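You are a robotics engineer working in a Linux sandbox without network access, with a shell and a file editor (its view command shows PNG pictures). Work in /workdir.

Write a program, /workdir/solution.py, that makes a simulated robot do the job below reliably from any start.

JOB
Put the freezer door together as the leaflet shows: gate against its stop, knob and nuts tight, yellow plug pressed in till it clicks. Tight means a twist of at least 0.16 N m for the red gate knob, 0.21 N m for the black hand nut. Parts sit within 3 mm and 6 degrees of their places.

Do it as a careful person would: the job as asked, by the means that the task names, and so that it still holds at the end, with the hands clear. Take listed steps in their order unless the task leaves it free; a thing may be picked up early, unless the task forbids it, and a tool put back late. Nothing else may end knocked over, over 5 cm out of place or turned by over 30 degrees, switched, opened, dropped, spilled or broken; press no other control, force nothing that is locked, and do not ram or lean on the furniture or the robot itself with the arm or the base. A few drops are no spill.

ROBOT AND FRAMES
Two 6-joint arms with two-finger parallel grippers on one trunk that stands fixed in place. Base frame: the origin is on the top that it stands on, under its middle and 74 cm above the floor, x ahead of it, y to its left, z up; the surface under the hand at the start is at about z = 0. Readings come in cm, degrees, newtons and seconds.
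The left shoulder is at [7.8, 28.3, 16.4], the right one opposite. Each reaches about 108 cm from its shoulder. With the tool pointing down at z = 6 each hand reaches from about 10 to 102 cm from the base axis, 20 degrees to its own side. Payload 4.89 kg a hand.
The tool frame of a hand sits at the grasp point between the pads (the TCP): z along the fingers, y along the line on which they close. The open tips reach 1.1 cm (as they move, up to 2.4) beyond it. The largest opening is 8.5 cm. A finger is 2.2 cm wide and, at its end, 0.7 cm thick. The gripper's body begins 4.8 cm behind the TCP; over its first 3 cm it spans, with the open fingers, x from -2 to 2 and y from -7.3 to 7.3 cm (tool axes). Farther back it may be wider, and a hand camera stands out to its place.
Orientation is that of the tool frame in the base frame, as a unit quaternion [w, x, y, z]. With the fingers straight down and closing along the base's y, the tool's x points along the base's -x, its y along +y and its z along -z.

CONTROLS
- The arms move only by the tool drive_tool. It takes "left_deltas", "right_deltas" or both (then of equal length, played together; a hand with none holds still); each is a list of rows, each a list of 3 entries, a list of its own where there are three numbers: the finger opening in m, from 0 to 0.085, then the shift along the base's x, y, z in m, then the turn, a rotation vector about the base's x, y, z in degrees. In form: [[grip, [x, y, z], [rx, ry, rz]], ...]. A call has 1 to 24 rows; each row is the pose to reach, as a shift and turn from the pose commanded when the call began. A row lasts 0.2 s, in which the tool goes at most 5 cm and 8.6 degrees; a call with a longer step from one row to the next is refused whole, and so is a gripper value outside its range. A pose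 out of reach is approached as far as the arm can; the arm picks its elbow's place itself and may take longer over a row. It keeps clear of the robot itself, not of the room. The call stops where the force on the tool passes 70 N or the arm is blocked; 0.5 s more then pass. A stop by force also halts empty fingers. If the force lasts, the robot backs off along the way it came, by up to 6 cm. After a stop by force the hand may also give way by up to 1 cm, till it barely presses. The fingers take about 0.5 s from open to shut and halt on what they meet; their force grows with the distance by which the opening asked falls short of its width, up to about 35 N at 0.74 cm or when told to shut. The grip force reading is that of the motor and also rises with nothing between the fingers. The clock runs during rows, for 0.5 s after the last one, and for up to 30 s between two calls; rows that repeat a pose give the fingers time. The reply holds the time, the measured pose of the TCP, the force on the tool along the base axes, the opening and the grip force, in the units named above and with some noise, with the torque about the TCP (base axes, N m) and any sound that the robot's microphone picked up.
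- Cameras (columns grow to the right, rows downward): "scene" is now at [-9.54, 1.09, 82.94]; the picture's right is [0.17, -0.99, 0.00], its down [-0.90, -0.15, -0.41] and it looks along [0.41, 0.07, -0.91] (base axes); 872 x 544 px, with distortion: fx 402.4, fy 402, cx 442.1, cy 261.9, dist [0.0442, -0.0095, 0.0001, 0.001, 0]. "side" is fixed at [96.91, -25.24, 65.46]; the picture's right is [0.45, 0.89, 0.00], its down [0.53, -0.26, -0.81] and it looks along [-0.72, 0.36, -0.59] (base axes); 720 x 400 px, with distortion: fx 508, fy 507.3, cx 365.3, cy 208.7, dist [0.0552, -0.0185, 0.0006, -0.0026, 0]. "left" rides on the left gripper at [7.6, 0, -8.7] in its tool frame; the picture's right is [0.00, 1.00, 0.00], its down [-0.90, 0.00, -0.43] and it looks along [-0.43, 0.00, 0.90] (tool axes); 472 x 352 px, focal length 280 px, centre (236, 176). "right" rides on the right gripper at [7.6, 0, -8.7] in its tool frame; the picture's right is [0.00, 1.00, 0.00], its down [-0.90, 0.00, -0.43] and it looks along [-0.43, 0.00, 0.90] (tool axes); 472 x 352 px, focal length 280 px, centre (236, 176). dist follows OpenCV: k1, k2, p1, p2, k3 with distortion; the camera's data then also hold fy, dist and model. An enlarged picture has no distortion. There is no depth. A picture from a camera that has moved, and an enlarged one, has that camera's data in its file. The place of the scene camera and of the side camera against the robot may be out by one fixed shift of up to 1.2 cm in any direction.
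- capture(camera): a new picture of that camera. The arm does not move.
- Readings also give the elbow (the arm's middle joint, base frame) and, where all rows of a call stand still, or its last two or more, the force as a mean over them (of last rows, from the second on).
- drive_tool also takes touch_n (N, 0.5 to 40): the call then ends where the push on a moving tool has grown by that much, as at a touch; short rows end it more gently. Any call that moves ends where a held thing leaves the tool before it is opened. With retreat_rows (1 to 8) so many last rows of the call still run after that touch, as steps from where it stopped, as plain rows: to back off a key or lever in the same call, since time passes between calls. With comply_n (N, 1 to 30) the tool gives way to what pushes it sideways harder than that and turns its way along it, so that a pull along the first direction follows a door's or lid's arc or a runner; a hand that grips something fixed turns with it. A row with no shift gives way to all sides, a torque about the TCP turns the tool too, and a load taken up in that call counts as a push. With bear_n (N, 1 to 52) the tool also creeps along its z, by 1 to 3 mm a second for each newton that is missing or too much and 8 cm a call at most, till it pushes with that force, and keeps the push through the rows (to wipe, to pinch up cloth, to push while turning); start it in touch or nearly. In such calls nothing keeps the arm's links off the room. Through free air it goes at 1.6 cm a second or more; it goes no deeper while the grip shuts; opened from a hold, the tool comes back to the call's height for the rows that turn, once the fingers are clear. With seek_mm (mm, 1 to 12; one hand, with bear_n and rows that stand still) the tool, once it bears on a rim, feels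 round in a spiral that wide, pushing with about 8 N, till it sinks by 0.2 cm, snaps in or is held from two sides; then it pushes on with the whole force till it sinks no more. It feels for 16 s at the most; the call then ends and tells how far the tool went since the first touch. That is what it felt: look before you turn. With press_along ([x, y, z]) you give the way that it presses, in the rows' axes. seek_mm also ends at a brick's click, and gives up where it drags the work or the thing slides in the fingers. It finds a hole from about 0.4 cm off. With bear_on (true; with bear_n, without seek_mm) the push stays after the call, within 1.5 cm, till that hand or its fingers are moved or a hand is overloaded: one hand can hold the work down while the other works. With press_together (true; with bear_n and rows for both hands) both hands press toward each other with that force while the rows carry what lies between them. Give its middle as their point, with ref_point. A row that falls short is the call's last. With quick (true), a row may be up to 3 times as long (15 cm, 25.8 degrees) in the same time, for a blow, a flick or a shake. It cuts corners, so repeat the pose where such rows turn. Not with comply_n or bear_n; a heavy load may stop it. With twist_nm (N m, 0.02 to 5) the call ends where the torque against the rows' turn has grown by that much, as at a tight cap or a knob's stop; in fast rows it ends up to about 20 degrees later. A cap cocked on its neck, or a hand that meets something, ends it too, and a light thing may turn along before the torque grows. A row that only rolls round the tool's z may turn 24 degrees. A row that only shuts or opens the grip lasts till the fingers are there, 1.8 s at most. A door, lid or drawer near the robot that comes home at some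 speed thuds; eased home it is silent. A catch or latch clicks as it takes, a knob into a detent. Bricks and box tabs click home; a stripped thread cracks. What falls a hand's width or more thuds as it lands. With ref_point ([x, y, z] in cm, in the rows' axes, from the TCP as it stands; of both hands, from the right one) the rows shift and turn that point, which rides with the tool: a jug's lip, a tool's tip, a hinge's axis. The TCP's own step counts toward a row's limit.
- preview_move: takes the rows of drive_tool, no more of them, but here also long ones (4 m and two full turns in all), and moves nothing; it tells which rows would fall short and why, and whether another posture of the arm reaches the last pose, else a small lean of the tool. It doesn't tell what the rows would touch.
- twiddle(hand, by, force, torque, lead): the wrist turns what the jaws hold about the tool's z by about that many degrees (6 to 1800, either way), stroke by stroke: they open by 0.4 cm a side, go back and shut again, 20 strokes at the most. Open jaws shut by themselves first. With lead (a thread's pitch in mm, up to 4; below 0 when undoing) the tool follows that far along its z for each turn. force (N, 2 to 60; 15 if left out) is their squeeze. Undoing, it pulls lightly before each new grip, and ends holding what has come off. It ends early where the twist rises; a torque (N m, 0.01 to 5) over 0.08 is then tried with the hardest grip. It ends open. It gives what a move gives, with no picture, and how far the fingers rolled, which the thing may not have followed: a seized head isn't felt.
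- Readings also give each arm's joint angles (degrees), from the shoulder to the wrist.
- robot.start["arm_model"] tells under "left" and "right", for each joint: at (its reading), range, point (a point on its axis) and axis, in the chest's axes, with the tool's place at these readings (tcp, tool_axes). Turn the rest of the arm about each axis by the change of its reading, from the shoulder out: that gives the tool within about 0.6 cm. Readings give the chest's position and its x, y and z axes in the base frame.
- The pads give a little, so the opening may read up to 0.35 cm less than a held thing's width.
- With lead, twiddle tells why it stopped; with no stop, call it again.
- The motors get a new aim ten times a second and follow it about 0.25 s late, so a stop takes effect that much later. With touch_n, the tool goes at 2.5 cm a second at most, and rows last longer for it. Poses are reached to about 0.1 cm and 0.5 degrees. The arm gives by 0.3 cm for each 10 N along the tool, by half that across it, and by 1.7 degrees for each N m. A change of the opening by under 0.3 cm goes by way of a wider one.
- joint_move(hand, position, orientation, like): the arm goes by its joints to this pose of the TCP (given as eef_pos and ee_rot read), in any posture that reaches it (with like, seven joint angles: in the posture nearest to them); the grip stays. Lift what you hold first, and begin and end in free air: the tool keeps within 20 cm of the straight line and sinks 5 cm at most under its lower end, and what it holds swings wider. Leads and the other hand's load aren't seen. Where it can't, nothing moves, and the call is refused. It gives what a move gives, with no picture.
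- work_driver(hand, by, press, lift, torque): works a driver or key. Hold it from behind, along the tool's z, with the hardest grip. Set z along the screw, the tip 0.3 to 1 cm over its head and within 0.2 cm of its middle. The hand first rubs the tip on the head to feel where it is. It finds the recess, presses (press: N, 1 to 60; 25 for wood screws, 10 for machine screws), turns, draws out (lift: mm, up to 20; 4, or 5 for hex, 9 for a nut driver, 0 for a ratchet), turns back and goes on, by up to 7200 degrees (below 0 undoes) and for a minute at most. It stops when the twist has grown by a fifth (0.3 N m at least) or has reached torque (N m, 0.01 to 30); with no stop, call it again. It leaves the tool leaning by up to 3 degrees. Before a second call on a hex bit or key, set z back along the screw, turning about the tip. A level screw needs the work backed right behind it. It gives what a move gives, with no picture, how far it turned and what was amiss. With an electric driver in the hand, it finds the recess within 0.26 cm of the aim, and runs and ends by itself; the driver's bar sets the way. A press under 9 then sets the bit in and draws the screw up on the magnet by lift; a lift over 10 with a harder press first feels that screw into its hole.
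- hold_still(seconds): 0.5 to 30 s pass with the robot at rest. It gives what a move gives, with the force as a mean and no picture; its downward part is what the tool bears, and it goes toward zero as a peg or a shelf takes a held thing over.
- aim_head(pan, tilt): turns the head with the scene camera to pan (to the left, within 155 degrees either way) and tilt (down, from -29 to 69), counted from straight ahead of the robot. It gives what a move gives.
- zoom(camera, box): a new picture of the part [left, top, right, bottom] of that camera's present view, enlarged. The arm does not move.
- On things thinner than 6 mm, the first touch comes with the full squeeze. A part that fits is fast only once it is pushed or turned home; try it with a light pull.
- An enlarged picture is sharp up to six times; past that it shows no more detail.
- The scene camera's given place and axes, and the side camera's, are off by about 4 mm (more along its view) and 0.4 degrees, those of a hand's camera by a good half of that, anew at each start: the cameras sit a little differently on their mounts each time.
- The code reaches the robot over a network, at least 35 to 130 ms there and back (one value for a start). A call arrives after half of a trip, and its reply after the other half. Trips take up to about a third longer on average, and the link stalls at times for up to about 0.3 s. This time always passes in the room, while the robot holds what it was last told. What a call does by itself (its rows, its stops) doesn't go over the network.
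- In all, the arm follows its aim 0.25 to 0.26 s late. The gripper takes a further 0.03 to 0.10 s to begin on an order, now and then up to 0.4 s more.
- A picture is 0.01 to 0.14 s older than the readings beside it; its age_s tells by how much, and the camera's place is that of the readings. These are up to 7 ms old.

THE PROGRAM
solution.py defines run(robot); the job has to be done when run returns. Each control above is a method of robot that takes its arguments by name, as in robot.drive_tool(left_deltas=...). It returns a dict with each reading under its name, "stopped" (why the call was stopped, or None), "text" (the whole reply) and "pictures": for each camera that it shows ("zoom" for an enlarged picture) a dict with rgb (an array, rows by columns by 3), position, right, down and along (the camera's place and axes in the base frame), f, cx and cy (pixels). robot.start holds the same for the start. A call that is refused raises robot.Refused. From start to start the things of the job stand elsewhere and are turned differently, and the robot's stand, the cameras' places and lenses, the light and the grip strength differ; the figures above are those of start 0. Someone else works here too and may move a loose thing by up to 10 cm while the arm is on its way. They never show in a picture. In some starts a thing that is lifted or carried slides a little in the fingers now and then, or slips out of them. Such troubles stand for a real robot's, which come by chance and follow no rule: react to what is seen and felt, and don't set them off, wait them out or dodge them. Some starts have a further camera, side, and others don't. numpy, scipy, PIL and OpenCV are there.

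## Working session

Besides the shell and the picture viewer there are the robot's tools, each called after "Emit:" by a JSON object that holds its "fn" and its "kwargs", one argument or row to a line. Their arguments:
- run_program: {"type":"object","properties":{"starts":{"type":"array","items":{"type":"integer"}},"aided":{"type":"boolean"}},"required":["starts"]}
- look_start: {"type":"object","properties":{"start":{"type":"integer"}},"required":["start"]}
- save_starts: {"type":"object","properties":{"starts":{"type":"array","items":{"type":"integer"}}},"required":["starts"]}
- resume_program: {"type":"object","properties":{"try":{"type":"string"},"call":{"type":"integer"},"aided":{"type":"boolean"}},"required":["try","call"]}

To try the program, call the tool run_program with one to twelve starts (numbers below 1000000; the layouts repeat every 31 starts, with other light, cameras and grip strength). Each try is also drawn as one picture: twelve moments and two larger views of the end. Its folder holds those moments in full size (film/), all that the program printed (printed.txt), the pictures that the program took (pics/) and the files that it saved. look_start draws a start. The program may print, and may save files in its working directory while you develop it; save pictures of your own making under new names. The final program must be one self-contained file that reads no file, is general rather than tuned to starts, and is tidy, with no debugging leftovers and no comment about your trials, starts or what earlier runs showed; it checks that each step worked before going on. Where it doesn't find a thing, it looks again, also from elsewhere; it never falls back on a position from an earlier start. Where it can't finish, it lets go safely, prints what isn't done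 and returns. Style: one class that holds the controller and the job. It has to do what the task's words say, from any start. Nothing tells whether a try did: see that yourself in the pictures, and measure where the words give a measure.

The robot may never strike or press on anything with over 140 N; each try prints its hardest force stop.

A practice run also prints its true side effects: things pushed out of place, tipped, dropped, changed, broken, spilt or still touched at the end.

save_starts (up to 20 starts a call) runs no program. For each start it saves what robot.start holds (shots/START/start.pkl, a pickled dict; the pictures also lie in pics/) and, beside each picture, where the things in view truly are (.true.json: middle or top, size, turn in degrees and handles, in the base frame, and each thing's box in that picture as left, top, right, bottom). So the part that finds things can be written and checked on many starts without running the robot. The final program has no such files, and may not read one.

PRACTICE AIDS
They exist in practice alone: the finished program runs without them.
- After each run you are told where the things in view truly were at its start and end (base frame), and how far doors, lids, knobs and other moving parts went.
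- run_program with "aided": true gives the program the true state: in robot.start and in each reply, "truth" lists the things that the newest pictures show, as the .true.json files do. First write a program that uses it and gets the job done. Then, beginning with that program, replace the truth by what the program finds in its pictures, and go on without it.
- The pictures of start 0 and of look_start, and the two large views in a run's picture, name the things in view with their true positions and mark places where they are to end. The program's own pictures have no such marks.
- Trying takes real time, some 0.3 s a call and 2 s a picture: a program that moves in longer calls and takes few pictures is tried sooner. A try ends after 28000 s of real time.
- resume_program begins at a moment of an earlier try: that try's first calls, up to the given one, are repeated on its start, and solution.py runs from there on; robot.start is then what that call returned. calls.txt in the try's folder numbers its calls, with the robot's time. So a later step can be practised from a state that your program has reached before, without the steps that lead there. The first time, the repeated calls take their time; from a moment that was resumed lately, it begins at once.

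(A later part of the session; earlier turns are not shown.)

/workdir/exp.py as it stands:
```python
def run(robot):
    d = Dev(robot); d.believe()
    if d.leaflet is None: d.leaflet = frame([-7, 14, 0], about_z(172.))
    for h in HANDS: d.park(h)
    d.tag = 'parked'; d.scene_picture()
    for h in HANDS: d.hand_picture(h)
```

```bash
cd /workdir && ls && wc -l src/*.py && cat mk.sh
```

```text
base.py
cal1.npy
cal1.pkl
cal1.py
cal2.py
dev.py
exp.py
feas.py
fit.py
geo1.py
geo2.py
kin.py
lib.py
mk.sh
mont.py
old
pics
runs
scenes.pkl
shots
show.sh
solution.py
src
start0
sub.py
t_hand.py
t_leaf.py
t_scene.py
t_shapes.py
t_wall.py
truth.py
vis.py
walls.pkl
   89 src/00_head.py
   92 src/04_arms.py
  123 src/05_shapes.py
   59 src/06_parts.py
  283 src/07_pictures.py
  116 src/10_motion.py
   87 src/20_plan.py
   76 src/25_grasp.py
   56 src/30_look.py
  981 total
#!/bin/bash
# ./mk.sh exp.py : experiment build with dev helpers
cd /workdir; cat src/[0-8]*.py dev.py ${1:-exp.py} > solution.py; python3 -c "import ast;ast.parse(open('solution.py').read())"
```

```bash
cd /workdir && cat src/00_head.py src/04_arms.py src/05_shapes.py src/06_parts.py
```

```text
"""Assembles the freezer door as its leaflet shows. Lengths are in cm, angles in degrees, poses are 4 x 4."""
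from itertools import islice, product
from types import SimpleNamespace as Record

import cv2
import numpy as np
from numpy.lib.stride_tricks import sliding_window_view
from numpy.linalg import inv, norm
from scipy.ndimage import gaussian_filter1d
from scipy.spatial.transform import Rotation

HANDS = ("left", "right")
OTHER = {"left": "right", "right": "left"}
SIDE = {"left": 1.0, "right": -1.0}
UP = np.array([0.0, 0.0, 1.0])

# The arms: base axis, shoulder height, link lengths, and the wrist's offsets.
BASE_X, BASE_Y, SHOULDER_Z = 6.0, 42.0, 16.4
UPPER_ARM, FOREARM, WRIST_OUT, WRIST_ASIDE, TOOL_LENGTH = 42.5, 39.2, 10.0, 13.4, 24.2
TOOL_DOWN = np.diag([-1.0, 1.0, -1.0])
MAX_ROLL = 155.0

# The room to either side that the robot takes up anyway, and the height above which the fingers travel.
OWN_ROOM, FREE_HEIGHT = 52.0, 9.5

# How far the fingers open to let go of a part.
RELEASE = 0.6

# A hand camera's nominal pose (right, down, along, place) in the tool frame.
HAND_CAMERA = np.array([[0.0, -0.9026, -0.4305, 7.6], [1.0, 0.0, 0.0, 0.0], [0.0, -0.4305, 0.9026, -8.7], [0, 0, 0, 1]])

# The leaflet's board.
LEAFLET_HALF_WIDTH, LEAFLET_LENGTH, LEAFLET_SLOPE = 21.0, 30.0, 62.0


# ---------------------------------------------------------------------- poses

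def spin(vector):
    return Rotation.from_rotvec(vector, degrees=True).as_matrix()


def rotvec(matrix):
    return Rotation.from_matrix(matrix).as_rotvec(degrees=True)


def about_z(angle):
    return spin(np.multiply.outer(angle, UP))


def wrap(angle, period=360.0):
    return (angle + period / 2) % period - period / 2


def unit(vector):
    return vector / np.maximum(norm(vector, axis=-1, keepdims=True), 1e-12)


def frame(position=(0.0, 0.0, 0.0), axes=np.eye(3)):
    pose = np.zeros(np.broadcast_shapes(np.shape(position)[:-1], np.shape(axes)[:-2]) + (4, 4))
    pose[..., :3, :3], pose[..., :3, 3], pose[..., 3, 3] = axes, position, 1.0
    return pose


def place(pose, points):
    return points @ pose[:3, :3].T + pose[:3, 3]


def raised(pose, height):
    return frame(np.multiply.outer(height, UP)) @ pose


def yaw_of(pose):
    """The turn about the vertical, by the y axis, which stays level in a tool that leans."""
    return np.degrees(np.arctan2(-pose[0, 1], pose[1, 1]))


def tilt_of(pose):
    return np.degrees(np.arccos(np.clip(pose[2, 2], -1.0, 1.0)))


def tool_axes(yaw, lean=0.0):
    """The tool pointing down, its camera looking toward yaw; lean swings the fingers that way too."""
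    return about_z(yaw) @ spin([0.0, -lean, 0.0]) @ TOOL_DOWN


def tip_reach(opening):
    """How far the fingertips reach beyond the TCP."""
    return 2.4 - 1.3 * (opening / 8.5) ** 2.5

# ---------------------------------------------------------------------- arms

def postures_of(hand, poses):
    """Tool poses as rows of (heading, wrist reach, wrist height, roll, lean x, lean y) about the arm's base."""
    wrist = poses[:, :3, 3] - TOOL_LENGTH * poses[:, :3, 2] - [BASE_X, BASE_Y * SIDE[hand], 0.0]
    radius = np.maximum(norm(wrist[:, :2], axis=1), WRIST_ASIDE + 1e-6)
    heading = np.degrees(np.arctan2(wrist[:, 1], wrist[:, 0]) + SIDE[hand] * np.arcsin(WRIST_ASIDE / radius))
    local = about_z(-heading) @ poses[:, :3, :3]
    normal = np.cross(-UP, local[:, :, 2])
    lean = unit(normal) * np.degrees(np.arctan2(norm(normal, axis=1), -local[:, 2, 2]))[:, None]
    upright = spin(-lean) @ local
    roll = np.degrees(np.arctan2(-upright[:, 1, 0], -upright[:, 0, 0]))
    return np.c_[heading, np.sqrt(radius ** 2 - WRIST_ASIDE ** 2), wrist[:, 2], roll, lean[:, :2]]


def tool_poses(hand, postures):
    heading = about_z(postures[:, 0])
    axes = heading @ spin(np.c_[postures[:, 4:6], np.zeros(len(postures))]) @ about_z(postures[:, 3]) @ TOOL_DOWN
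    wrist = (postures[:, 1:2] * heading[:, :, 0] - WRIST_ASIDE * SIDE[hand] * heading[:, :, 1]
             + postures[:, 2:3] * UP + [BASE_X, BASE_Y * SIDE[hand], 0.0])
    return frame(wrist + TOOL_LENGTH * axes[:, :, 2], axes)


def between(hand, first, last):
    """The postures from first to last, in steps that one row of a move can take."""
    poses = tool_poses(hand, first + np.linspace(0, 1, 9)[:, None] * (last - first))
    way = norm(np.diff(poses[:, :3, 3], axis=0), axis=1).max()
    turn = norm(rotvec(poses[1:, :3, :3] @ poses[:-1, :3, :3].transpose(0, 2, 1)), axis=1).max()
    count = int(np.ceil(max(8 * way / 4.4, 8 * turn / 7.8, abs(last[0] - first[0]) / 7.0, 1.0)))
    return first + np.linspace(0, 1, count + 1)[1:, None] * (last - first)


def chain(start, end, radius, count):
    centres = start[:, None] + np.linspace(0, 1, count)[:, None] * (end - start)[:, None]
    return np.concatenate([centres, np.full(centres.shape[:2] + (1,), radius)], 2).astype(np.float32)


def arm_spheres(hand, postures, opening=5.0, overhang=(0.0, 0.0)):
    """Spheres (x, y, z, r) that cover the arm, by section, and which of the postures are in reach."""
    x, y, z, tcp = np.moveaxis(tool_poses(hand, postures)[:, :3], 2, 0)
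    heading = about_z(postures[:, 0])
    ahead, aside = heading[:, :, 0], SIDE[hand] * heading[:, :, 1]
    foot = np.tile([BASE_X, BASE_Y * SIDE[hand], 0.0], (len(postures), 1))
    shoulder = foot + SHOULDER_Z * UP
    wrist3 = tcp - TOOL_LENGTH * z
    out = unit(SIDE[hand] * np.cross(z, aside))
    wrist2 = wrist3 - WRIST_OUT * out
    wrist1 = wrist2 + 12.7 * aside
    forward, rise = ((wrist1 - shoulder) * ahead).sum(1), wrist1[:, 2] - SHOULDER_Z
    span = np.hypot(forward, rise)
    bend = (UPPER_ARM ** 2 + span ** 2 - FOREARM ** 2) / (2 * UPPER_ARM * span)
    pitch = np.arctan2(rise, forward) + np.arccos(np.clip(bend, -1, 1))
    elbow = shoulder + UPPER_ARM * (np.cos(pitch)[:, None] * ahead + np.sin(pitch)[:, None] * UP)
    reachable = ((span > 13.0) & (span < 81.0) & (postures[:, 1] > 8.0) & (np.abs(postures[:, 3]) <= MAX_ROLL)
                 & (np.abs(postures[:, 0]) < 165.0))
    tip, half = tcp + tip_reach(opening) * z, opening / 2
    sections = {
        "trunk": [chain(foot, foot, 7.5, 1), chain(foot + 6 * UP, shoulder + 2 * UP, 6.0, 4),
                  chain(shoulder - 5 * aside, shoulder - 15.8 * aside, 6.0, 3),
                  chain(shoulder - 13.8 * aside, elbow - 13.8 * aside, 5.1, 11)],
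        "forearm": [chain(elbow - 14.7 * aside, elbow - 2.7 * aside, 5.6, 4), chain(elbow - 0.7 * aside, wrist1, 4.0, 11)],
        "wrist": [chain(wrist1 + 2 * aside, wrist2, 4.1, 5), chain(wrist2 - out, wrist3 + out, 4.1, 4)],
        "hand": [chain(wrist3 - 2 * z, tcp - 8.5 * z, 4.1, 6), chain(tcp - 4.5 * x - 11 * z, tcp - 4.5 * x - 8 * z, 1.8, 2),
                 chain(tcp + 7.6 * x - 9.3 * z, tcp + 4.5 * x - 12 * z, 2.0, 2),
                 *both(lambda s: chain(tcp + s * (5.2 + 0.1 * opening) * y - 9.5 * z,
                                       tip + s * (half + 1.7) * y - 5.6 * z, 1.6, 3))],
        "fingers": both(lambda s: chain(tip + s * (half + 0.5) * y - 3.5 * z, tip + s * (half + 0.3) * y - 1.1 * z, 1.1, 3)),
        "load": [chain(tip + overhang[0] * x, tip + overhang[1] * x, 1.0, 4)],
    }
    return {name: np.concatenate(parts, 1) for name, parts in sections.items()}, reachable


def joined(sections, names=("trunk", "forearm", "wrist", "hand", "fingers", "load")):
    return np.concatenate([sections[name] for name in names], 1)


def mast_spheres(pan):
    """Spheres that cover the head, its mast and the bracket that pans with it."""
    ahead = about_z(pan)[:, 0]
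    spheres = [np.r_[2.5 * UP, 5.4], np.r_[-9.0 * ahead + 83.0 * UP, 8.0]]
    spheres += [np.r_[along * ahead + 10.5 * UP, 2.7] for along in np.linspace(-11.0, 5.0, 6)]
    spheres += [np.r_[-12.0 * t * ahead + (10.0 + 68.0 * t) * UP, 2.2] for t in np.linspace(0.05, 1.0, 18)]
    return np.array([spheres], np.float32)


def gap(first, second):
    """The least gap, for each posture, between two sets of spheres."""
    one, two = first[..., :3], second[..., :3]
    square = (one * one).sum(2)[:, :, None] + (two * two).sum(2)[:, None] - 2 * one @ two.transpose(0, 2, 1)
    return (np.sqrt(np.maximum(square, 0.0)) - first[:, :, None, 3] - second[:, None, :, 3]).min((1, 2))



# ---------------------------------------------------------------------- shapes

def solid(rings, spacing=0.25):
    """The faces of a body given as a closed loop of rings, and points along their edges."""
    onward = np.roll(rings, -1, 0)
    corners = np.stack([rings, np.roll(rings, -1, 1), np.roll(onward, -1, 1), onward], 2)
    normals = unit(np.cross(corners[:, :, 2] - corners[:, :, 0], corners[:, :, 3] - corners[:, :, 1]))
    starts = np.concatenate([rings, rings]).reshape(-1, 3)
    spans = np.concatenate([corners[:, :, 1], onward]).reshape(-1, 3) - starts
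    sides = np.concatenate([np.stack([normals, np.roll(normals, 1, axis)], 2) for axis in (0, 1)]).reshape(-1, 2, 3)
    counts = np.ceil(norm(spans, axis=1) / spacing - 0.2).astype(int)
    edge = np.repeat(np.arange(len(counts)), counts)
    share = (np.arange(len(edge)) - np.repeat(np.cumsum(counts) - counts, counts) + 0.5) / counts[edge]
    broad = norm(np.cross(corners[:, :, 2] - corners[:, :, 0], corners[:, :, 3] - corners[:, :, 1]), axis=2) > 0.01
    return starts[edge] + share[:, None] * spans[edge], unit(spans[edge]), sides[edge], corners[broad], normals[broad]


def turned(profile, at=(0.0, 0.0), count=24, lobes=0.0, spacing=0.25):
    """A body of revolution, from its (radius, height) profile; lobes flutes what lies beyond a radius of 1.2."""
    radius, height = np.array(profile, float).T[:, :, None]
    angle = np.arange(count) * 2 * np.pi / count
    radius = np.maximum(radius, 0.001) - lobes * (radius > 1.2) * np.cos(6 * angle)
    return solid(np.stack([at[0] + radius * np.cos(angle), at[1] + radius * np.sin(angle), height + 0 * angle], 2), spacing)


def pin(x, y, radius, bottom, top, count=16):
    return turned([(0, bottom), (radius, bottom), (radius, top), (0, top)], (x, y), count)


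def block(x0, x1, y0, y1, bottom, top, corner=0.0, slope=0.0, spacing=0.25):
    """A box, with rounded upright corners or with a top that falls along y."""
    angle = np.radians(np.arange(4)[:, None] * 90.0 + (np.linspace(0, 90, 5) if corner else [0.0]))
    x = (np.array([x1 - corner, x0 + corner, x0 + corner, x1 - corner])[:, None] + corner * np.cos(angle)).ravel()
    y = (np.array([y1 - corner, y1 - corner, y0 + corner, y0 + corner])[:, None] + corner * np.sin(angle)).ravel()
    lower, upper = np.c_[x, y, bottom + 0 * x], np.c_[x, y, top - slope * (y - y0)]
    inner = [ring.mean(0) + 0.001 * (ring - ring.mean(0)) for ring in (lower, upper)]
    return solid(np.array([inner[0], lower, upper, inner[1]]), spacing)


def shape(*solids, pose=np.eye(4)):
    """Joins solids. cloud holds all of their points, points only those that can show as an edge."""
    points, tangents, sides, corners, normals = (np.concatenate(part) @ pose[:3, :3].T for part in zip(*solids))
    points, corners = points + pose[:3, 3], corners + pose[:3, 3]
    evenness = (sides[:, 0] * sides[:, 1]).sum(1)
    bent, sharp = evenness < 0.9995, evenness < 0.6
    middle = (points.min(0) + points.max(0)) / 2
    return Record(cloud=points, points=points[bent], tangents=tangents[bent], sides=sides[bent], sharp=sharp[bent],
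                  skin=points[~sharp], skin_normals=sides[~sharp, 0], corners=corners, normals=normals,
                  middle=middle, radius=norm(points - middle, axis=1).max())


def both(make):
    return [make(side) for side in (1.0, -1.0)]


def strip(side, inner, outer, *rest, **options):
    return block(*sorted([side * inner, side * outer]), *rest, **options)


# The plate's frame has its origin on the bench under the disc's middle; the lugs point along -x, the filler along +y.
STUD_X, PORT_Y, FILLER_Y, PIN_X, PIN_Y, GATE_Y, KNOB_Y = 5.3, -4.8, 8.2, 3.5, -9.8, -3.5, 3.2
PLATE_TOP = 1.7

SHAPES = {
    "plate": shape(turned([(0, 1.69), (12.0, 1.69), (12.0, 1.7), (0, 1.7)], count=120, spacing=0.7),
                   pin(0, PORT_Y, 2.72, 1.69, 1.75, 32), pin(0, FILLER_Y, 1.82, 1.69, 1.75, 32),
                   *both(lambda s: block(-14.31, -11.6, 4.5 * s - 1.1, 4.5 * s + 1.1, 1.65, 1.66, corner=0.7)),
                   *both(lambda s: pin(-13.2, 4.5 * s, 0.35, 1.69, 1.75, 10)),
                   *both(lambda s: strip(s, 2.97, 3.56, -8.0, 3.0, 3.12, 3.13, spacing=1.0)),
                   *both(lambda s: strip(s, 1.52, 2.97, -1.2, 3.0, 2.55, 2.56, spacing=0.7)),
                   block(-1.2, 1.2, -8.4, -8.1, 3.09, 3.1, spacing=0.7),
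                   *both(lambda s: pin(STUD_X * s, PORT_Y, 0.38, 3.2, 8.0, 10)),
                   *both(lambda s: pin(PIN_X * s, PIN_Y, 0.29, 3.04, 3.05, 8))),
    "leaflet": shape(block(0.0, LEAFLET_LENGTH, -LEAFLET_HALF_WIDTH, LEAFLET_HALF_WIDTH, -0.01, 0.0, spacing=1.0),
                     pose=frame(axes=spin([0.0, -LEAFLET_SLOPE, 0.0]))),
    "seal": shape(turned([(2.03, 0), (2.63, 0), (2.63, 1.57), (2.03, 1.57)], count=36)),
    "gate": shape(block(-2.9, 2.9, -4.6, 4.6, 0.0, 0.57, corner=0.35), block(-1.6, 1.6, 2.1, 4.3, 0.5, 2.58),
                  pin(0, KNOB_Y, 0.28, 2.5, 3.6, 12)),
    "knob": shape(turned([(0.3, 0), (1.05, 0), (1.46, 0.9), (1.46, 1.95), (1.07, 2.75), (0.8, 2.9), (0, 2.9), (0, 1), (0.3, 1)])),
    "bar": shape(block(-6.58, 6.58, -1.09, 1.09, 0.0, 1.2, corner=0.8), *both(lambda s: pin(STUD_X * s, 0, 0.476, -0.05, 1.25))),
    "spring": shape(turned([(0.49, 0), (0.71, 0), (0.71, 1.95), (0.49, 1.95)], count=20)),
    "nut": shape(turned([(0.435, 0), (0.75, 0), (0.75, 0.6), (1.525, 0.6), (1.525, 1.72), (0.435, 1.78)], count=36, lobes=0.08)),
    "chute": shape(block(-4.41, 4.41, -0.9, 0.9, 0.0, 0.59, corner=0.6), block(-2.4, 2.4, -0.9, -0.6, 0.5, 4.97),
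                   *both(lambda s: strip(s, 2.1, 2.4, -0.6, 0.9, 0.5, 4.9, slope=0.73)),
                   *both(lambda s: pin(PIN_X * s, 0, 0.36, -0.05, 0.64, 12))),
    "neck": shape(turned([(1.5, 0), (1.75, 0), (1.75, 0.63), (2.14, 0.63), (2.14, 4.83), (1.92, 4.83), (1.92, 1.0), (1.5, 0.9)],
                         count=36)),
    "plug": shape(turned([(0, 0), (1.6, 0), (1.85, 0.7), (2.4, 0.7), (2.4, 1.07), (0.9, 1.07), (0.9, 2.62), (0, 2.65)], count=36)),
}


def hand_boxes(opening):
    """Boxes (low and high corner, tool frame) over the hand's +y half: pad, backing, knuckle, palm, wrist, camera."""
    tip, half = tip_reach(opening), opening / 2
    return np.array([[[-1.1, half, tip - 3.8], [1.1, half + 0.7, tip]],
                     [[-1.1, half, tip - 4.4], [1.1, half + 1.4, tip - 0.7]],
                     [[-1.8, half + 0.1, tip - 6.5], [1.8, half + 3.1, tip - 4.2]],
                     [[-2.0, 0.0, -8.5], [2.0, 6.2 + 0.13 * opening, -4.8]],
                     [[-6.3, 0.0, -24.0], [4.1, 6.5, -7.5]],
                     [[2.0, 0.0, -14.0], [9.6, 2.2, -7.3]]])


def hand_gap(tool, opening, points):
    """The least distance from these points to the hand."""
    local = place(inv(tool), points)
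    local = np.c_[local[:, 0], np.abs(local[:, 1]), local[:, 2]][norm(local, axis=1) < 16.0]
    boxes = hand_boxes(opening)[:, :, None]
    beyond = np.maximum(boxes[:, 0] - local, local - boxes[:, 1])
    return (norm(np.maximum(beyond, 0.0), axis=2) + np.minimum(beyond.max(2), 0.0)).min(initial=9.0)


def outline(body, eye):
    """Which of a shape's edge points show as edges from the eye, both in the shape's frame."""
    facing = np.einsum("ijk,ik->ij", body.sides, eye - body.points) > 0
    edges = np.flatnonzero((facing[:, 0] != facing[:, 1]) | (body.sharp & facing[:, 0]))
    front = (body.normals * (eye - body.corners[:, 0])).sum(1) > 0
    rays, normals = body.corners[front] - eye, body.normals[front]
    sight = body.points[edges] - eye
    covered = (sight @ np.cross(rays, np.roll(rays, -1, 1)).transpose(1, 2, 0) < 0).all(0)
    behind = sight @ normals.T - (rays[:, 0] * normals).sum(1) < -0.03
    return edges[~(covered & behind).any(1)]


# ---------------------------------------------------------------------- parts

def holds(spots, yaws, width, tip, room=1.4):
    """Ways to grip an upright part: about which points, at which yaws, across what width, and the fingertips' height."""
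    return [Record(spot=np.array(spot, float), yaw=yaw, width=width, opening=width + room, tip=tip)
            for spot, yaw in product(spots, yaws)]


def hold_pose(hold, lean=0.0):
    """The tool's pose in the part's frame."""
    axes, slant = tool_axes(hold.yaw, lean), np.radians(lean)
    height = hold.tip + tip_reach(hold.width) * np.cos(slant) + 1.1 * abs(np.sin(slant))
    return frame(hold.spot - axes[:, 2] * (height - hold.spot[2]) / np.cos(slant), axes)


# The doubt about a pose, as three shifts and three turns, of a thing that is known to stand level.
LEVEL = (2.0, 2.0, 0.0, 0.0, 0.0, 8.0)

AROUND = np.arange(0.0, 360.0, 30.0)

# period: the turn after which a part looks the same (0 if round); turns: those that it may be seated with;
# holds: the grips that it is seated with; shifts: further grips, good only for moving it on the bench.
PARTS = {
    "plate": Record(colour="plain", period=360.0),
    "seal": Record(colour="red", period=0.0, turns=AROUND, shifts=holds([(0, 0, 1.0)], AROUND, 5.26, 0.4),
                   holds=[hold for yaw in AROUND
                          for hold in holds([about_z(yaw) @ [0, 2.18, 1.4]], [yaw, yaw + 180], 0.9, 0.92)]),
    "gate": Record(colour="plain", period=360.0, turns=[0.0], holds=holds([(0, KNOB_Y, 1.8)], [90, 270], 3.2, 0.85),
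                   shifts=holds([(0, KNOB_Y, 1.8)], [0, 180], 2.2, 0.85) + holds([(0, -2.5, 0.4)], [90, 270], 5.8, 0.15)),
    "knob": Record(colour="red", period=0.0, turns=AROUND, holds=holds([(0, 0, 1.45)], AROUND, 2.9, 0.45), shifts=[]),
    "bar": Record(colour="plain", period=180.0, turns=[0.0, 180.0], holds=holds([(0, 0, 0.8)], [0, 180], 2.2, 0.35),
                  shifts=holds([(-3.5, 0, 0.8), (3.5, 0, 0.8)], [0, 180], 2.2, 0.25)),
    "spring": Record(colour="plain", period=0.0, turns=AROUND, holds=holds([(0, 0, 1.2)], AROUND, 1.44, 0.45), shifts=[]),
    "nut": Record(colour="plain", period=60.0, turns=AROUND, holds=holds([(0, 0, 1.2)], AROUND, 3.15, 0.45), shifts=[]),
    "chute": Record(colour="plain", period=360.0, turns=[0.0], holds=holds([(0, -0.75, 3.6)], [0, 180], 0.3, 2.2),
                    shifts=holds([(0, -0.3, 3.2)], [90, 270], 4.8, 1.9)),
    "neck": Record(colour="plain", period=0.0, turns=AROUND, holds=holds([(0, 0, 3.0)], AROUND, 4.26, 1.6), shifts=[]),
    "plug": Record(colour="yellow", period=0.0, turns=AROUND, holds=holds([(0, 0, 2.0)], AROUND, 1.78, 1.3), shifts=[]),
}


def step(name, kind, seat, entry, release):
    """seat: where the part's bottom ends in the plate's frame; entry and release: its heights at first touch and when let go."""
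    return Record(name=name, kind=kind, seat=frame(seat), entry=entry, release=release)


STEPS = [step("seal", "seal", (0, PORT_Y, 1.0), 1.7, 1.0),
         step("gate", "gate", (0, GATE_Y, 2.6), 3.13, 2.6),
         step("knob", "knob", (0, GATE_Y + KNOB_Y, 5.2), 6.2, 5.82),
         step("bar", "bar", (0, PORT_Y, 3.24), 8.0, 3.9),
         step("first spring", "spring", (STUD_X, PORT_Y, 4.43), 8.0, 4.43),
         step("second spring", "spring", (-STUD_X, PORT_Y, 4.43), 8.0, 4.43),
         step("first nut", "nut", (STUD_X, PORT_Y, 6.4), 8.0, 7.17),
         step("second nut", "nut", (-STUD_X, PORT_Y, 6.4), 8.0, 7.17),
         step("chute", "chute", (0, PIN_Y, 1.7), 3.1, 1.7),
         step("neck", "neck", (0, FILLER_Y, 1.05), 1.7, 1.05),
         step("plug", "plug", (0, FILLER_Y, 5.21), 5.88, 5.21)]
```

```bash
cd /workdir && cat src/07_pictures.py
```

```text
# ---------------------------------------------------------------------- pictures

def new_picture(rgb, pose, f, centre):
    """blocked marks the pixels that show the robot, something that is known already, or nothing."""
    return Record(rgb=rgb, pose=pose, f=f, centre=centre, blocked=np.zeros(rgb.shape[:2], np.uint8))


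def camera_pose(shot):
    return frame(shot["position"], np.array([shot["right"], shot["down"], shot["along"]]).T)


def project(picture, points):
    seen = place(inv(picture.pose), points)
    return picture.centre + picture.f * seen[..., :2] / np.maximum(seen[..., 2:], 1.0)


def ground(picture, pixels, height):
    """Where the rays through these pixels meet a level plane."""
    rays = np.c_[(pixels - picture.centre) / picture.f, np.ones(len(pixels))] @ picture.pose[:3, :3].T
    eye = picture.pose[:3, 3]
    return eye + rays * (height - eye[2]) / np.minimum(rays[:, 2:], -1e-3)


def sample(image, pixels, outside=0):
    pixels = np.clip(pixels, -9.0, 9000.0).astype(np.float32)
    return cv2.remap(image, pixels[..., 0], pixels[..., 1], cv2.INTER_LINEAR, borderValue=outside)


def cover(picture, points):
    """Marks the hull of these points as blocked."""
    points = points[place(inv(picture.pose), points)[:, 2] > 1.5]
    if len(points) > 2:
        hull = cv2.convexHull(np.clip(project(picture, points), -20000, 20000).round().astype(np.int32))
        cv2.fillConvexPoly(picture.blocked, hull, 255)


def cover_spheres(picture, spheres):
    ball = unit(np.array([way for way in product((-1.0, 0.0, 1.0), repeat=3) if any(way)]))
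    for sphere in spheres:
        if norm(sphere[:3] - picture.pose[:3, 3]) > 2.0 * sphere[3] + 4.0:
            cover(picture, sphere[:3] + 1.15 * sphere[3] * ball)


def without(picture, things, margin=0.15):
    """A copy of the picture in which these things are blocked."""
    picture = Record(**{**vars(picture), "blocked": picture.blocked.copy()})
    for thing in things:
        body = SHAPES[thing.kind]
        cover(picture, place(thing.pose, body.cloud + margin * unit(body.cloud - body.middle)))
    return picture


def tone(rgb):
    return np.log(rgb.astype(np.float32) + 10.0)


def mat_tone(picture):
    """The colour of the mat, which is the bluest thing in view."""
    tones = tone(picture.rgb[::6, ::6][picture.blocked[::6, ::6] == 0])
    warmth = tones[:, 0] - tones[:, 2]
    return np.median(tones[warmth <= np.percentile(warmth, 20)], 0)


def ramp(value, low, high):
    return np.clip((value - low) / (high - low), 0.0, 1.0)


def colours(rgb, mat):
    """How much each pixel looks like the mat, or like a red, a yellow or a plain part."""
    red, green, blue = np.moveaxis(tone(rgb) - mat, -1, 0)
    maps = {"red": ramp(red - green, 0.6, 0.9), "yellow": ramp(green - blue, 0.6, 0.9), "mat": ramp(red - blue, 0.32, 0.14)}
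    maps["plain"] = (1.0 - maps["mat"]) * (1.0 - np.maximum(maps["red"], maps["yellow"]))
    return maps


def crop(picture, middle, radius, half):
    """What lies within a radius of a point, as a square picture that reaches half so many pixels from its middle."""
    seen = place(inv(picture.pose), middle)
    span = int(np.clip(2 * radius * picture.f * norm(seen) / max(seen[2], 1.0) ** 2, 8, 1500))
    corner, scale = np.round(project(picture, middle) - span / 2), 2 * half / span
    rgb, blocked = (cv2.resize(cv2.warpAffine(image, np.c_[np.eye(2), -corner], (span, span), borderValue=outside),
                               (2 * half, 2 * half), interpolation=cv2.INTER_AREA if scale < 1 else cv2.INTER_LINEAR)
                    for image, outside in ((picture.rgb, 0), (picture.blocked, 255)))
    return Record(rgb=rgb, blocked=blocked, pose=picture.pose, f=picture.f * scale,
                  centre=(picture.centre - corner + 0.5) * scale - 0.5)


def evidence(picture, mat, colour):
    """Maps of how well each pixel fits an edge in eight directions, a part's colour, and the mat."""
    tones = cv2.GaussianBlur(tone(picture.rgb), (0, 0), 0.6)
    dx, dy = cv2.Sobel(tones, -1, 1, 0, scale=0.125), cv2.Sobel(tones, -1, 0, 1, scale=0.125)
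    total = (dx * dx + dy * dy).sum(2) + 0.03 ** 2
    maps = [(((dx * np.cos(angle) + dy * np.sin(angle)) ** 2).sum(2) / total) ** 3 for angle in np.arange(8) * np.pi / 8]
    shades = colours(picture.rgb, mat)
    unseen = np.array([0.35] * 8 + [0.5, 0.7])[:, None, None]
    return np.where(picture.blocked > 0, unseen, maps + [shades[colour], shades["mat"]]).astype(np.float32)


def edge_pixels(picture, body, pose):
    """A shape's visible edge points, their pixels, and the edges' normals in the picture."""
    index = outline(body, place(inv(pose), picture.pose[:3, 3]))
    pixels = project(picture, place(pose, body.points[index]))
    along = unit(project(picture, place(pose, body.points[index] + 0.01 * body.tangents[index])) - pixels)
    return body.points[index], pixels, along[:, ::-1] * [1.0, -1.0]


def template(picture, body, pose):
    """Where a shape puts edges, colour and bare mat in a picture, each as rows of (map, y, x).

    Only faces that look upward count for colour, since upright steel mirrors the mat.
    """
    _, pixels, normals = edge_pixels(picture, body, pose)
    direction = np.round(np.arctan2(normals[:, 1], normals[:, 0]) * 8 / np.pi) % 8
    corners, facing = place(pose, body.corners), body.normals @ pose[:3, :3].T
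    front = np.flatnonzero(((corners[:, 0] - picture.pose[:3, 3]) * facing).sum(1) < 0)
    front = front[np.argsort(corners[front, :, 2].max(1) + corners[front, :, 2].mean(1))]
    label = np.zeros(picture.blocked.shape, np.uint8)
    for face, upward in zip((project(picture, corners[front]) * 16).astype(np.int32), (facing[front, 2] > 0.4).tolist()):
        cv2.fillConvexPoly(label, face, 1 + upward, shift=4)
    away = cv2.distanceTransform((label == 0).astype(np.uint8), cv2.DIST_L2, 3)
    groups = [np.c_[direction, np.clip(pixels[:, ::-1].round(), 0, len(label) - 1)].astype(int),
              np.insert(np.argwhere(label == (2 if (label == 2).any() else label.max())), 0, 8, 1),
              np.insert(np.argwhere((away > 1.5) & (away < 5.0)), 0, 9, 1)]
    return [group[np.linspace(0, len(group) - 1, min(len(group), 150)).astype(int)] for group in groups]


def match(picture, mat, kind, poses, reach, detail=22, on_mat=True):
    """Tries a part in these poses, each moved by up to reach over the bench. Gives the best score and pose."""
    body = SHAPES[kind]
    middle, step = place(poses[0], body.middle), body.radius / detail
    slack = int(np.ceil(reach / step))
    view = crop(picture, middle, 1.25 * body.radius + slack * step, int(1.25 * detail) + slack)
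    maps = np.pad(evidence(view, mat, PARTS[kind].colour), ((0, 0), (slack, slack), (slack, slack)), "edge")
    windows = sliding_window_view(maps, (2 * slack + 1, 2 * slack + 1), (1, 2))
    best = Record(kind=kind, score=0.0, pose=poses[0])
    for pose in poses:
        groups = template(view, body, pose)
        if all(len(group) for group in groups):
            edges, inside, around = (windows[tuple(group.T)].mean(0) for group in groups)
            scores = edges * np.sqrt(inside) * (around if on_mat else 1.0)
            if scores.max() > best.score:
                offset = np.array(np.unravel_index(scores.argmax(), scores.shape))[::-1] - slack
                moved = ground(view, (project(view, middle) + offset)[None], middle[2])[0] - middle
                best = Record(kind=kind, score=float(scores.max()), pose=frame(moved) @ pose)
    return best


def nearest_edges(picture, pixels, normals, reach):
    """For each pixel, the offset along its normal to a clear edge within reach, and whether there is one."""
    offsets = np.linspace(-1.0, 1.0, 41) * (reach + 2.0)
    grid = (pixels[:, None, None] + offsets[:, None, None] * normals[:, None, None]
            + np.linspace(-2.0, 2.0, 3)[:, None] * (normals[:, ::-1] * [1.0, -1.0])[:, None, None]).reshape(len(pixels), -1, 2)
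    profile = np.sqrt(sample(picture.rgb, grid).astype(np.float32) + 20.0).reshape(len(pixels), -1, 3, 3).mean(2)
    pitch = offsets[1] - offsets[0]
    slope = gaussian_filter1d(profile, max(0.8, reach / 8) / pitch, 1, order=1, mode="nearest") / pitch
    strength = np.abs(slope[..., 0] - slope[..., 2]) + 0.5 * norm(slope, axis=2)
    peaks = (strength[:, 1:-1] >= strength[:, :-2]) & (strength[:, 1:-1] >= strength[:, 2:])
    best = (peaks * np.sqrt(strength[:, 1:-1]) * np.exp(-0.7 * (offsets[1:-1] / reach) ** 2)).argmax(1) + 1
    before, top, after = (strength[np.arange(len(best)), best + shift] for shift in (-1, 0, 1))
    found = offsets[best] + pitch * np.clip((before - after) / (2 * (before - 2 * top + after) - 1e-9), -1.0, 1.0)
    free = sample(picture.blocked, grid[:, 1::6], 255).max(1) == 0
    return found, free & (top * max(0.8, reach / 8) > 0.08) & (np.abs(found) < reach), free


def nudge(change):
    return frame(change[:3], spin(change[3:]))


def fit(pictures, kind, pose, freedom, reaches=(0.5, 0.25, 0.12, 0.07), mount_freedom=np.zeros(6)):
    """Fits a shape's edges to the pictures.

    freedom is the doubt about its pose (three shifts, three turns) along the base's axes, and mount_freedom that about
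    the camera's. Gives the pose, the camera's correction, and the shares of the edges that are in view and that agree.
    """
    body, doubt, change = SHAPES[kind], np.r_[freedom, mount_freedom], np.zeros(12)
    pivot, fitted = frame(place(pose, body.middle)), pose
    for reach in np.repeat(reaches, 2):
        slopes, errors, visible = [], [], []
        for picture in pictures:
            picture = Record(**{**vars(picture), "pose": picture.pose @ nudge(change[6:])})
            points, pixels, normals = edge_pixels(picture, body, fitted)
            seen = place(inv(picture.pose) @ fitted, points)
            scale = picture.f / norm(place(inv(picture.pose), pivot[:3, 3]))
            offsets, good, free = nearest_edges(picture, pixels, normals, max(reach * scale, 1.8))
            pull = np.c_[normals, -(normals * seen[:, :2]).sum(1) / seen[:, 2]] * picture.f / seen[:, 2:] / scale
            outer, arm = pull @ picture.pose[:3, :3].T, place(fitted, points) - pivot[:3, 3]
            slopes.append(np.c_[outer, np.radians(np.cross(arm, outer)), -pull, -np.radians(np.cross(seen, pull))][good] * doubt)
            errors.append(offsets[good] / scale)
            visible.append(free)
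        slopes, errors, visible = np.vstack(slopes), np.concatenate(errors), np.concatenate(visible)
        spread, step = max(0.45 * reach, 0.8 / scale), np.zeros(12)
        for _ in range(4):
            weights = 0.3 / (spread ** 2 + (errors - slopes @ step) ** 2) ** 2 * spread ** 2
            step = np.linalg.solve((slopes.T * weights) @ slopes + np.eye(12),
                                   (slopes.T * weights) @ errors - change / np.maximum(doubt, 1e-9))
        change = change + step * doubt
        fitted = pivot @ nudge(change[:6]) @ inv(pivot) @ pose
    agree = (np.abs(errors - slopes @ step) < max(0.05, 1.0 / scale)).sum() / max(visible.sum(), 1)
    return Record(kind=kind, pose=fitted, mount=nudge(change[6:]), seen=visible.mean(), agree=agree)


def turned_about(pose, kind, angles):
    """A part's pose, turned by each angle about the vertical through its middle."""
    middle = place(pose, SHAPES[kind].middle)
    return frame(middle, about_z(np.asarray(angles, float))) @ frame(-middle) @ pose


def cell_size(kind):
    return np.clip(1.2 * SHAPES[kind].radius, 3.0, 10.0)


def seeds(picture, mat, kind, low, high):
    """Places on the bench, between two corners, where there is enough of a part's colour for it to be there."""
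    body, thin = SHAPES[kind], max(int(picture.f / picture.pose[2, 3] / 6), 1)
    shade = colours(picture.rgb[::thin, ::thin], mat)[PARTS[kind].colour] * (picture.blocked[::thin, ::thin] == 0)
    points = ground(picture, np.argwhere(shade > 0.5)[:, ::-1] * thin, body.middle[2])
    points = points[((points[:, :2] > low) & (points[:, :2] < high)).all(1)]
    size = cell_size(kind)
    _, cell, counts = np.unique(np.floor(points[:, :2] / size), axis=0, return_inverse=True, return_counts=True)
    middles = np.stack([np.bincount(cell.ravel(), along) / counts for along in points.T], 1)
    areas = counts * (thin * norm(middles - picture.pose[:3, 3], axis=1) / picture.f) ** 2
    return middles[areas > 0.05 * body.radius ** 2]


def settle(picture, mat, kind, pose):
    """A part's pose on the bench, refined from a near one, and its score."""
    body = SHAPES[kind]
    pixel = norm(place(pose, body.middle) - picture.pose[:3, 3]) / picture.f
    reaches = np.maximum(np.sqrt(body.radius) * np.array([0.2, 0.1, 0.05]), 1.5 * pixel)
    pose = fit([picture], kind, pose, LEVEL, reaches).pose
    return Record(kind=kind, pose=pose, score=match(picture, mat, kind, [pose], 0.0, 36).score)


def candidates(picture, kind, low, high):
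    """The likeliest poses of an upright part on the bench between two corners, the best first."""
    mat, body, period, found = mat_tone(picture), SHAPES[kind], PARTS[kind].period, []
    turns = np.arange(0.0, max(period, 1.0), 15.0)
    rough = [match(picture, mat, kind, turned_about(frame(middle - body.middle), kind, turns), 0.7 * cell_size(kind) + 1.0, 14)
             for middle in seeds(picture, mat, kind, low, high)]
    for guess in sorted(rough, key=lambda guess: -guess.score):
        middle = place(guess.pose, body.middle)
        if len(found) < 4 and all(norm(place(other.pose, body.middle) - middle) > 0.6 * body.radius for other in found):
            turns = np.arange(0.0, max(period, 1.0), 6.0)
            pose = match(picture, mat, kind, turned_about(guess.pose, kind, turns), 0.25 * body.radius, 26).pose
            found.append(settle(picture, mat, kind, pose))
    return sorted(found, key=lambda guess: -guess.score)


def mat_lookup(picture):
    """A function that tells for points in space how much the picture shows mat there, or NaN if it can't be seen."""
    shown = np.pad(np.where(picture.blocked > 0, np.nan, colours(picture.rgb, mat_tone(picture))["mat"]), 1, constant_values=np.nan)
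    return lambda points: shown[tuple(np.moveaxis(
        np.clip(project(picture, points)[..., ::-1] + 1.5, 0, np.array(shown.shape) - 1).astype(int), -1, 0))]


def find_leaflet(pictures):
    """The pose of the leaflet, which faces the robot: the mat ends along its foot and the lower parts of its sides."""
    lookups, best = [mat_lookup(picture) for picture in pictures], np.array([20.0, 0.0, 0.0])
    rim = [(0.0, y, -1.0, 0.0) for y in np.linspace(-18.0, 18.0, 8)]
    rim += [(x, side * LEAFLET_HALF_WIDTH, 0.0, side) for side, x in product((1.0, -1.0), np.linspace(3.0, 12.0, 6))]
    rim, outward = np.moveaxis(np.array(rim).reshape(-1, 2, 2) @ spin([0.0, -LEAFLET_SLOPE, 0.0])[:, :2].T, 1, 0)
    for counts, pitch in (((17, 17, 22), 3.0), ((5, 5, 5), 1.0), ((5, 5, 5), 0.4)):
        grid = best + np.array(list(product(*(range(-count, count + 1) for count in counts)))) * pitch * [1.0, 1.0, 2.7]
        grid = grid[np.abs(wrap(grid[:, 2] - np.degrees(np.arctan2(grid[:, 1], grid[:, 0])))) < 75.0]
        scores = 0.0
        for on_mat in lookups:
            outer, inner, deep = (on_mat((rim + way * outward) @ about_z(-grid[:, 2]) + grid[:, None] * [1, 1, 0])
                                  for way in (1.2 * pitch, -1.2 * pitch, -10.0))
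            scores = scores + (np.nan_to_num(outer - inner) - np.nan_to_num(deep)).mean(1)
        best = grid[scores.argmax()]
    return frame(best * [1, 1, 0], about_z(best[2]))


def bench_ends(picture):
    """How far the bench reaches to the right and to the left."""
    x, y = np.meshgrid(np.arange(10.0, 50.0), np.arange(OWN_ROOM - 4.0, 90.0), indexing="ij")
    on_mat, ends = mat_lookup(picture), []
    for side in (-1.0, 1.0):
        shown = on_mat(np.stack([x, side * y, 0.0 * x], 2))
        bench = (shown > 0.5).sum(0) > np.maximum((shown < 0.5).sum(0), 3)
        ends.append(side * max(y[0, np.argmin(np.r_[bench[:-1], False])], OWN_ROOM))
    return np.array(ends)
```

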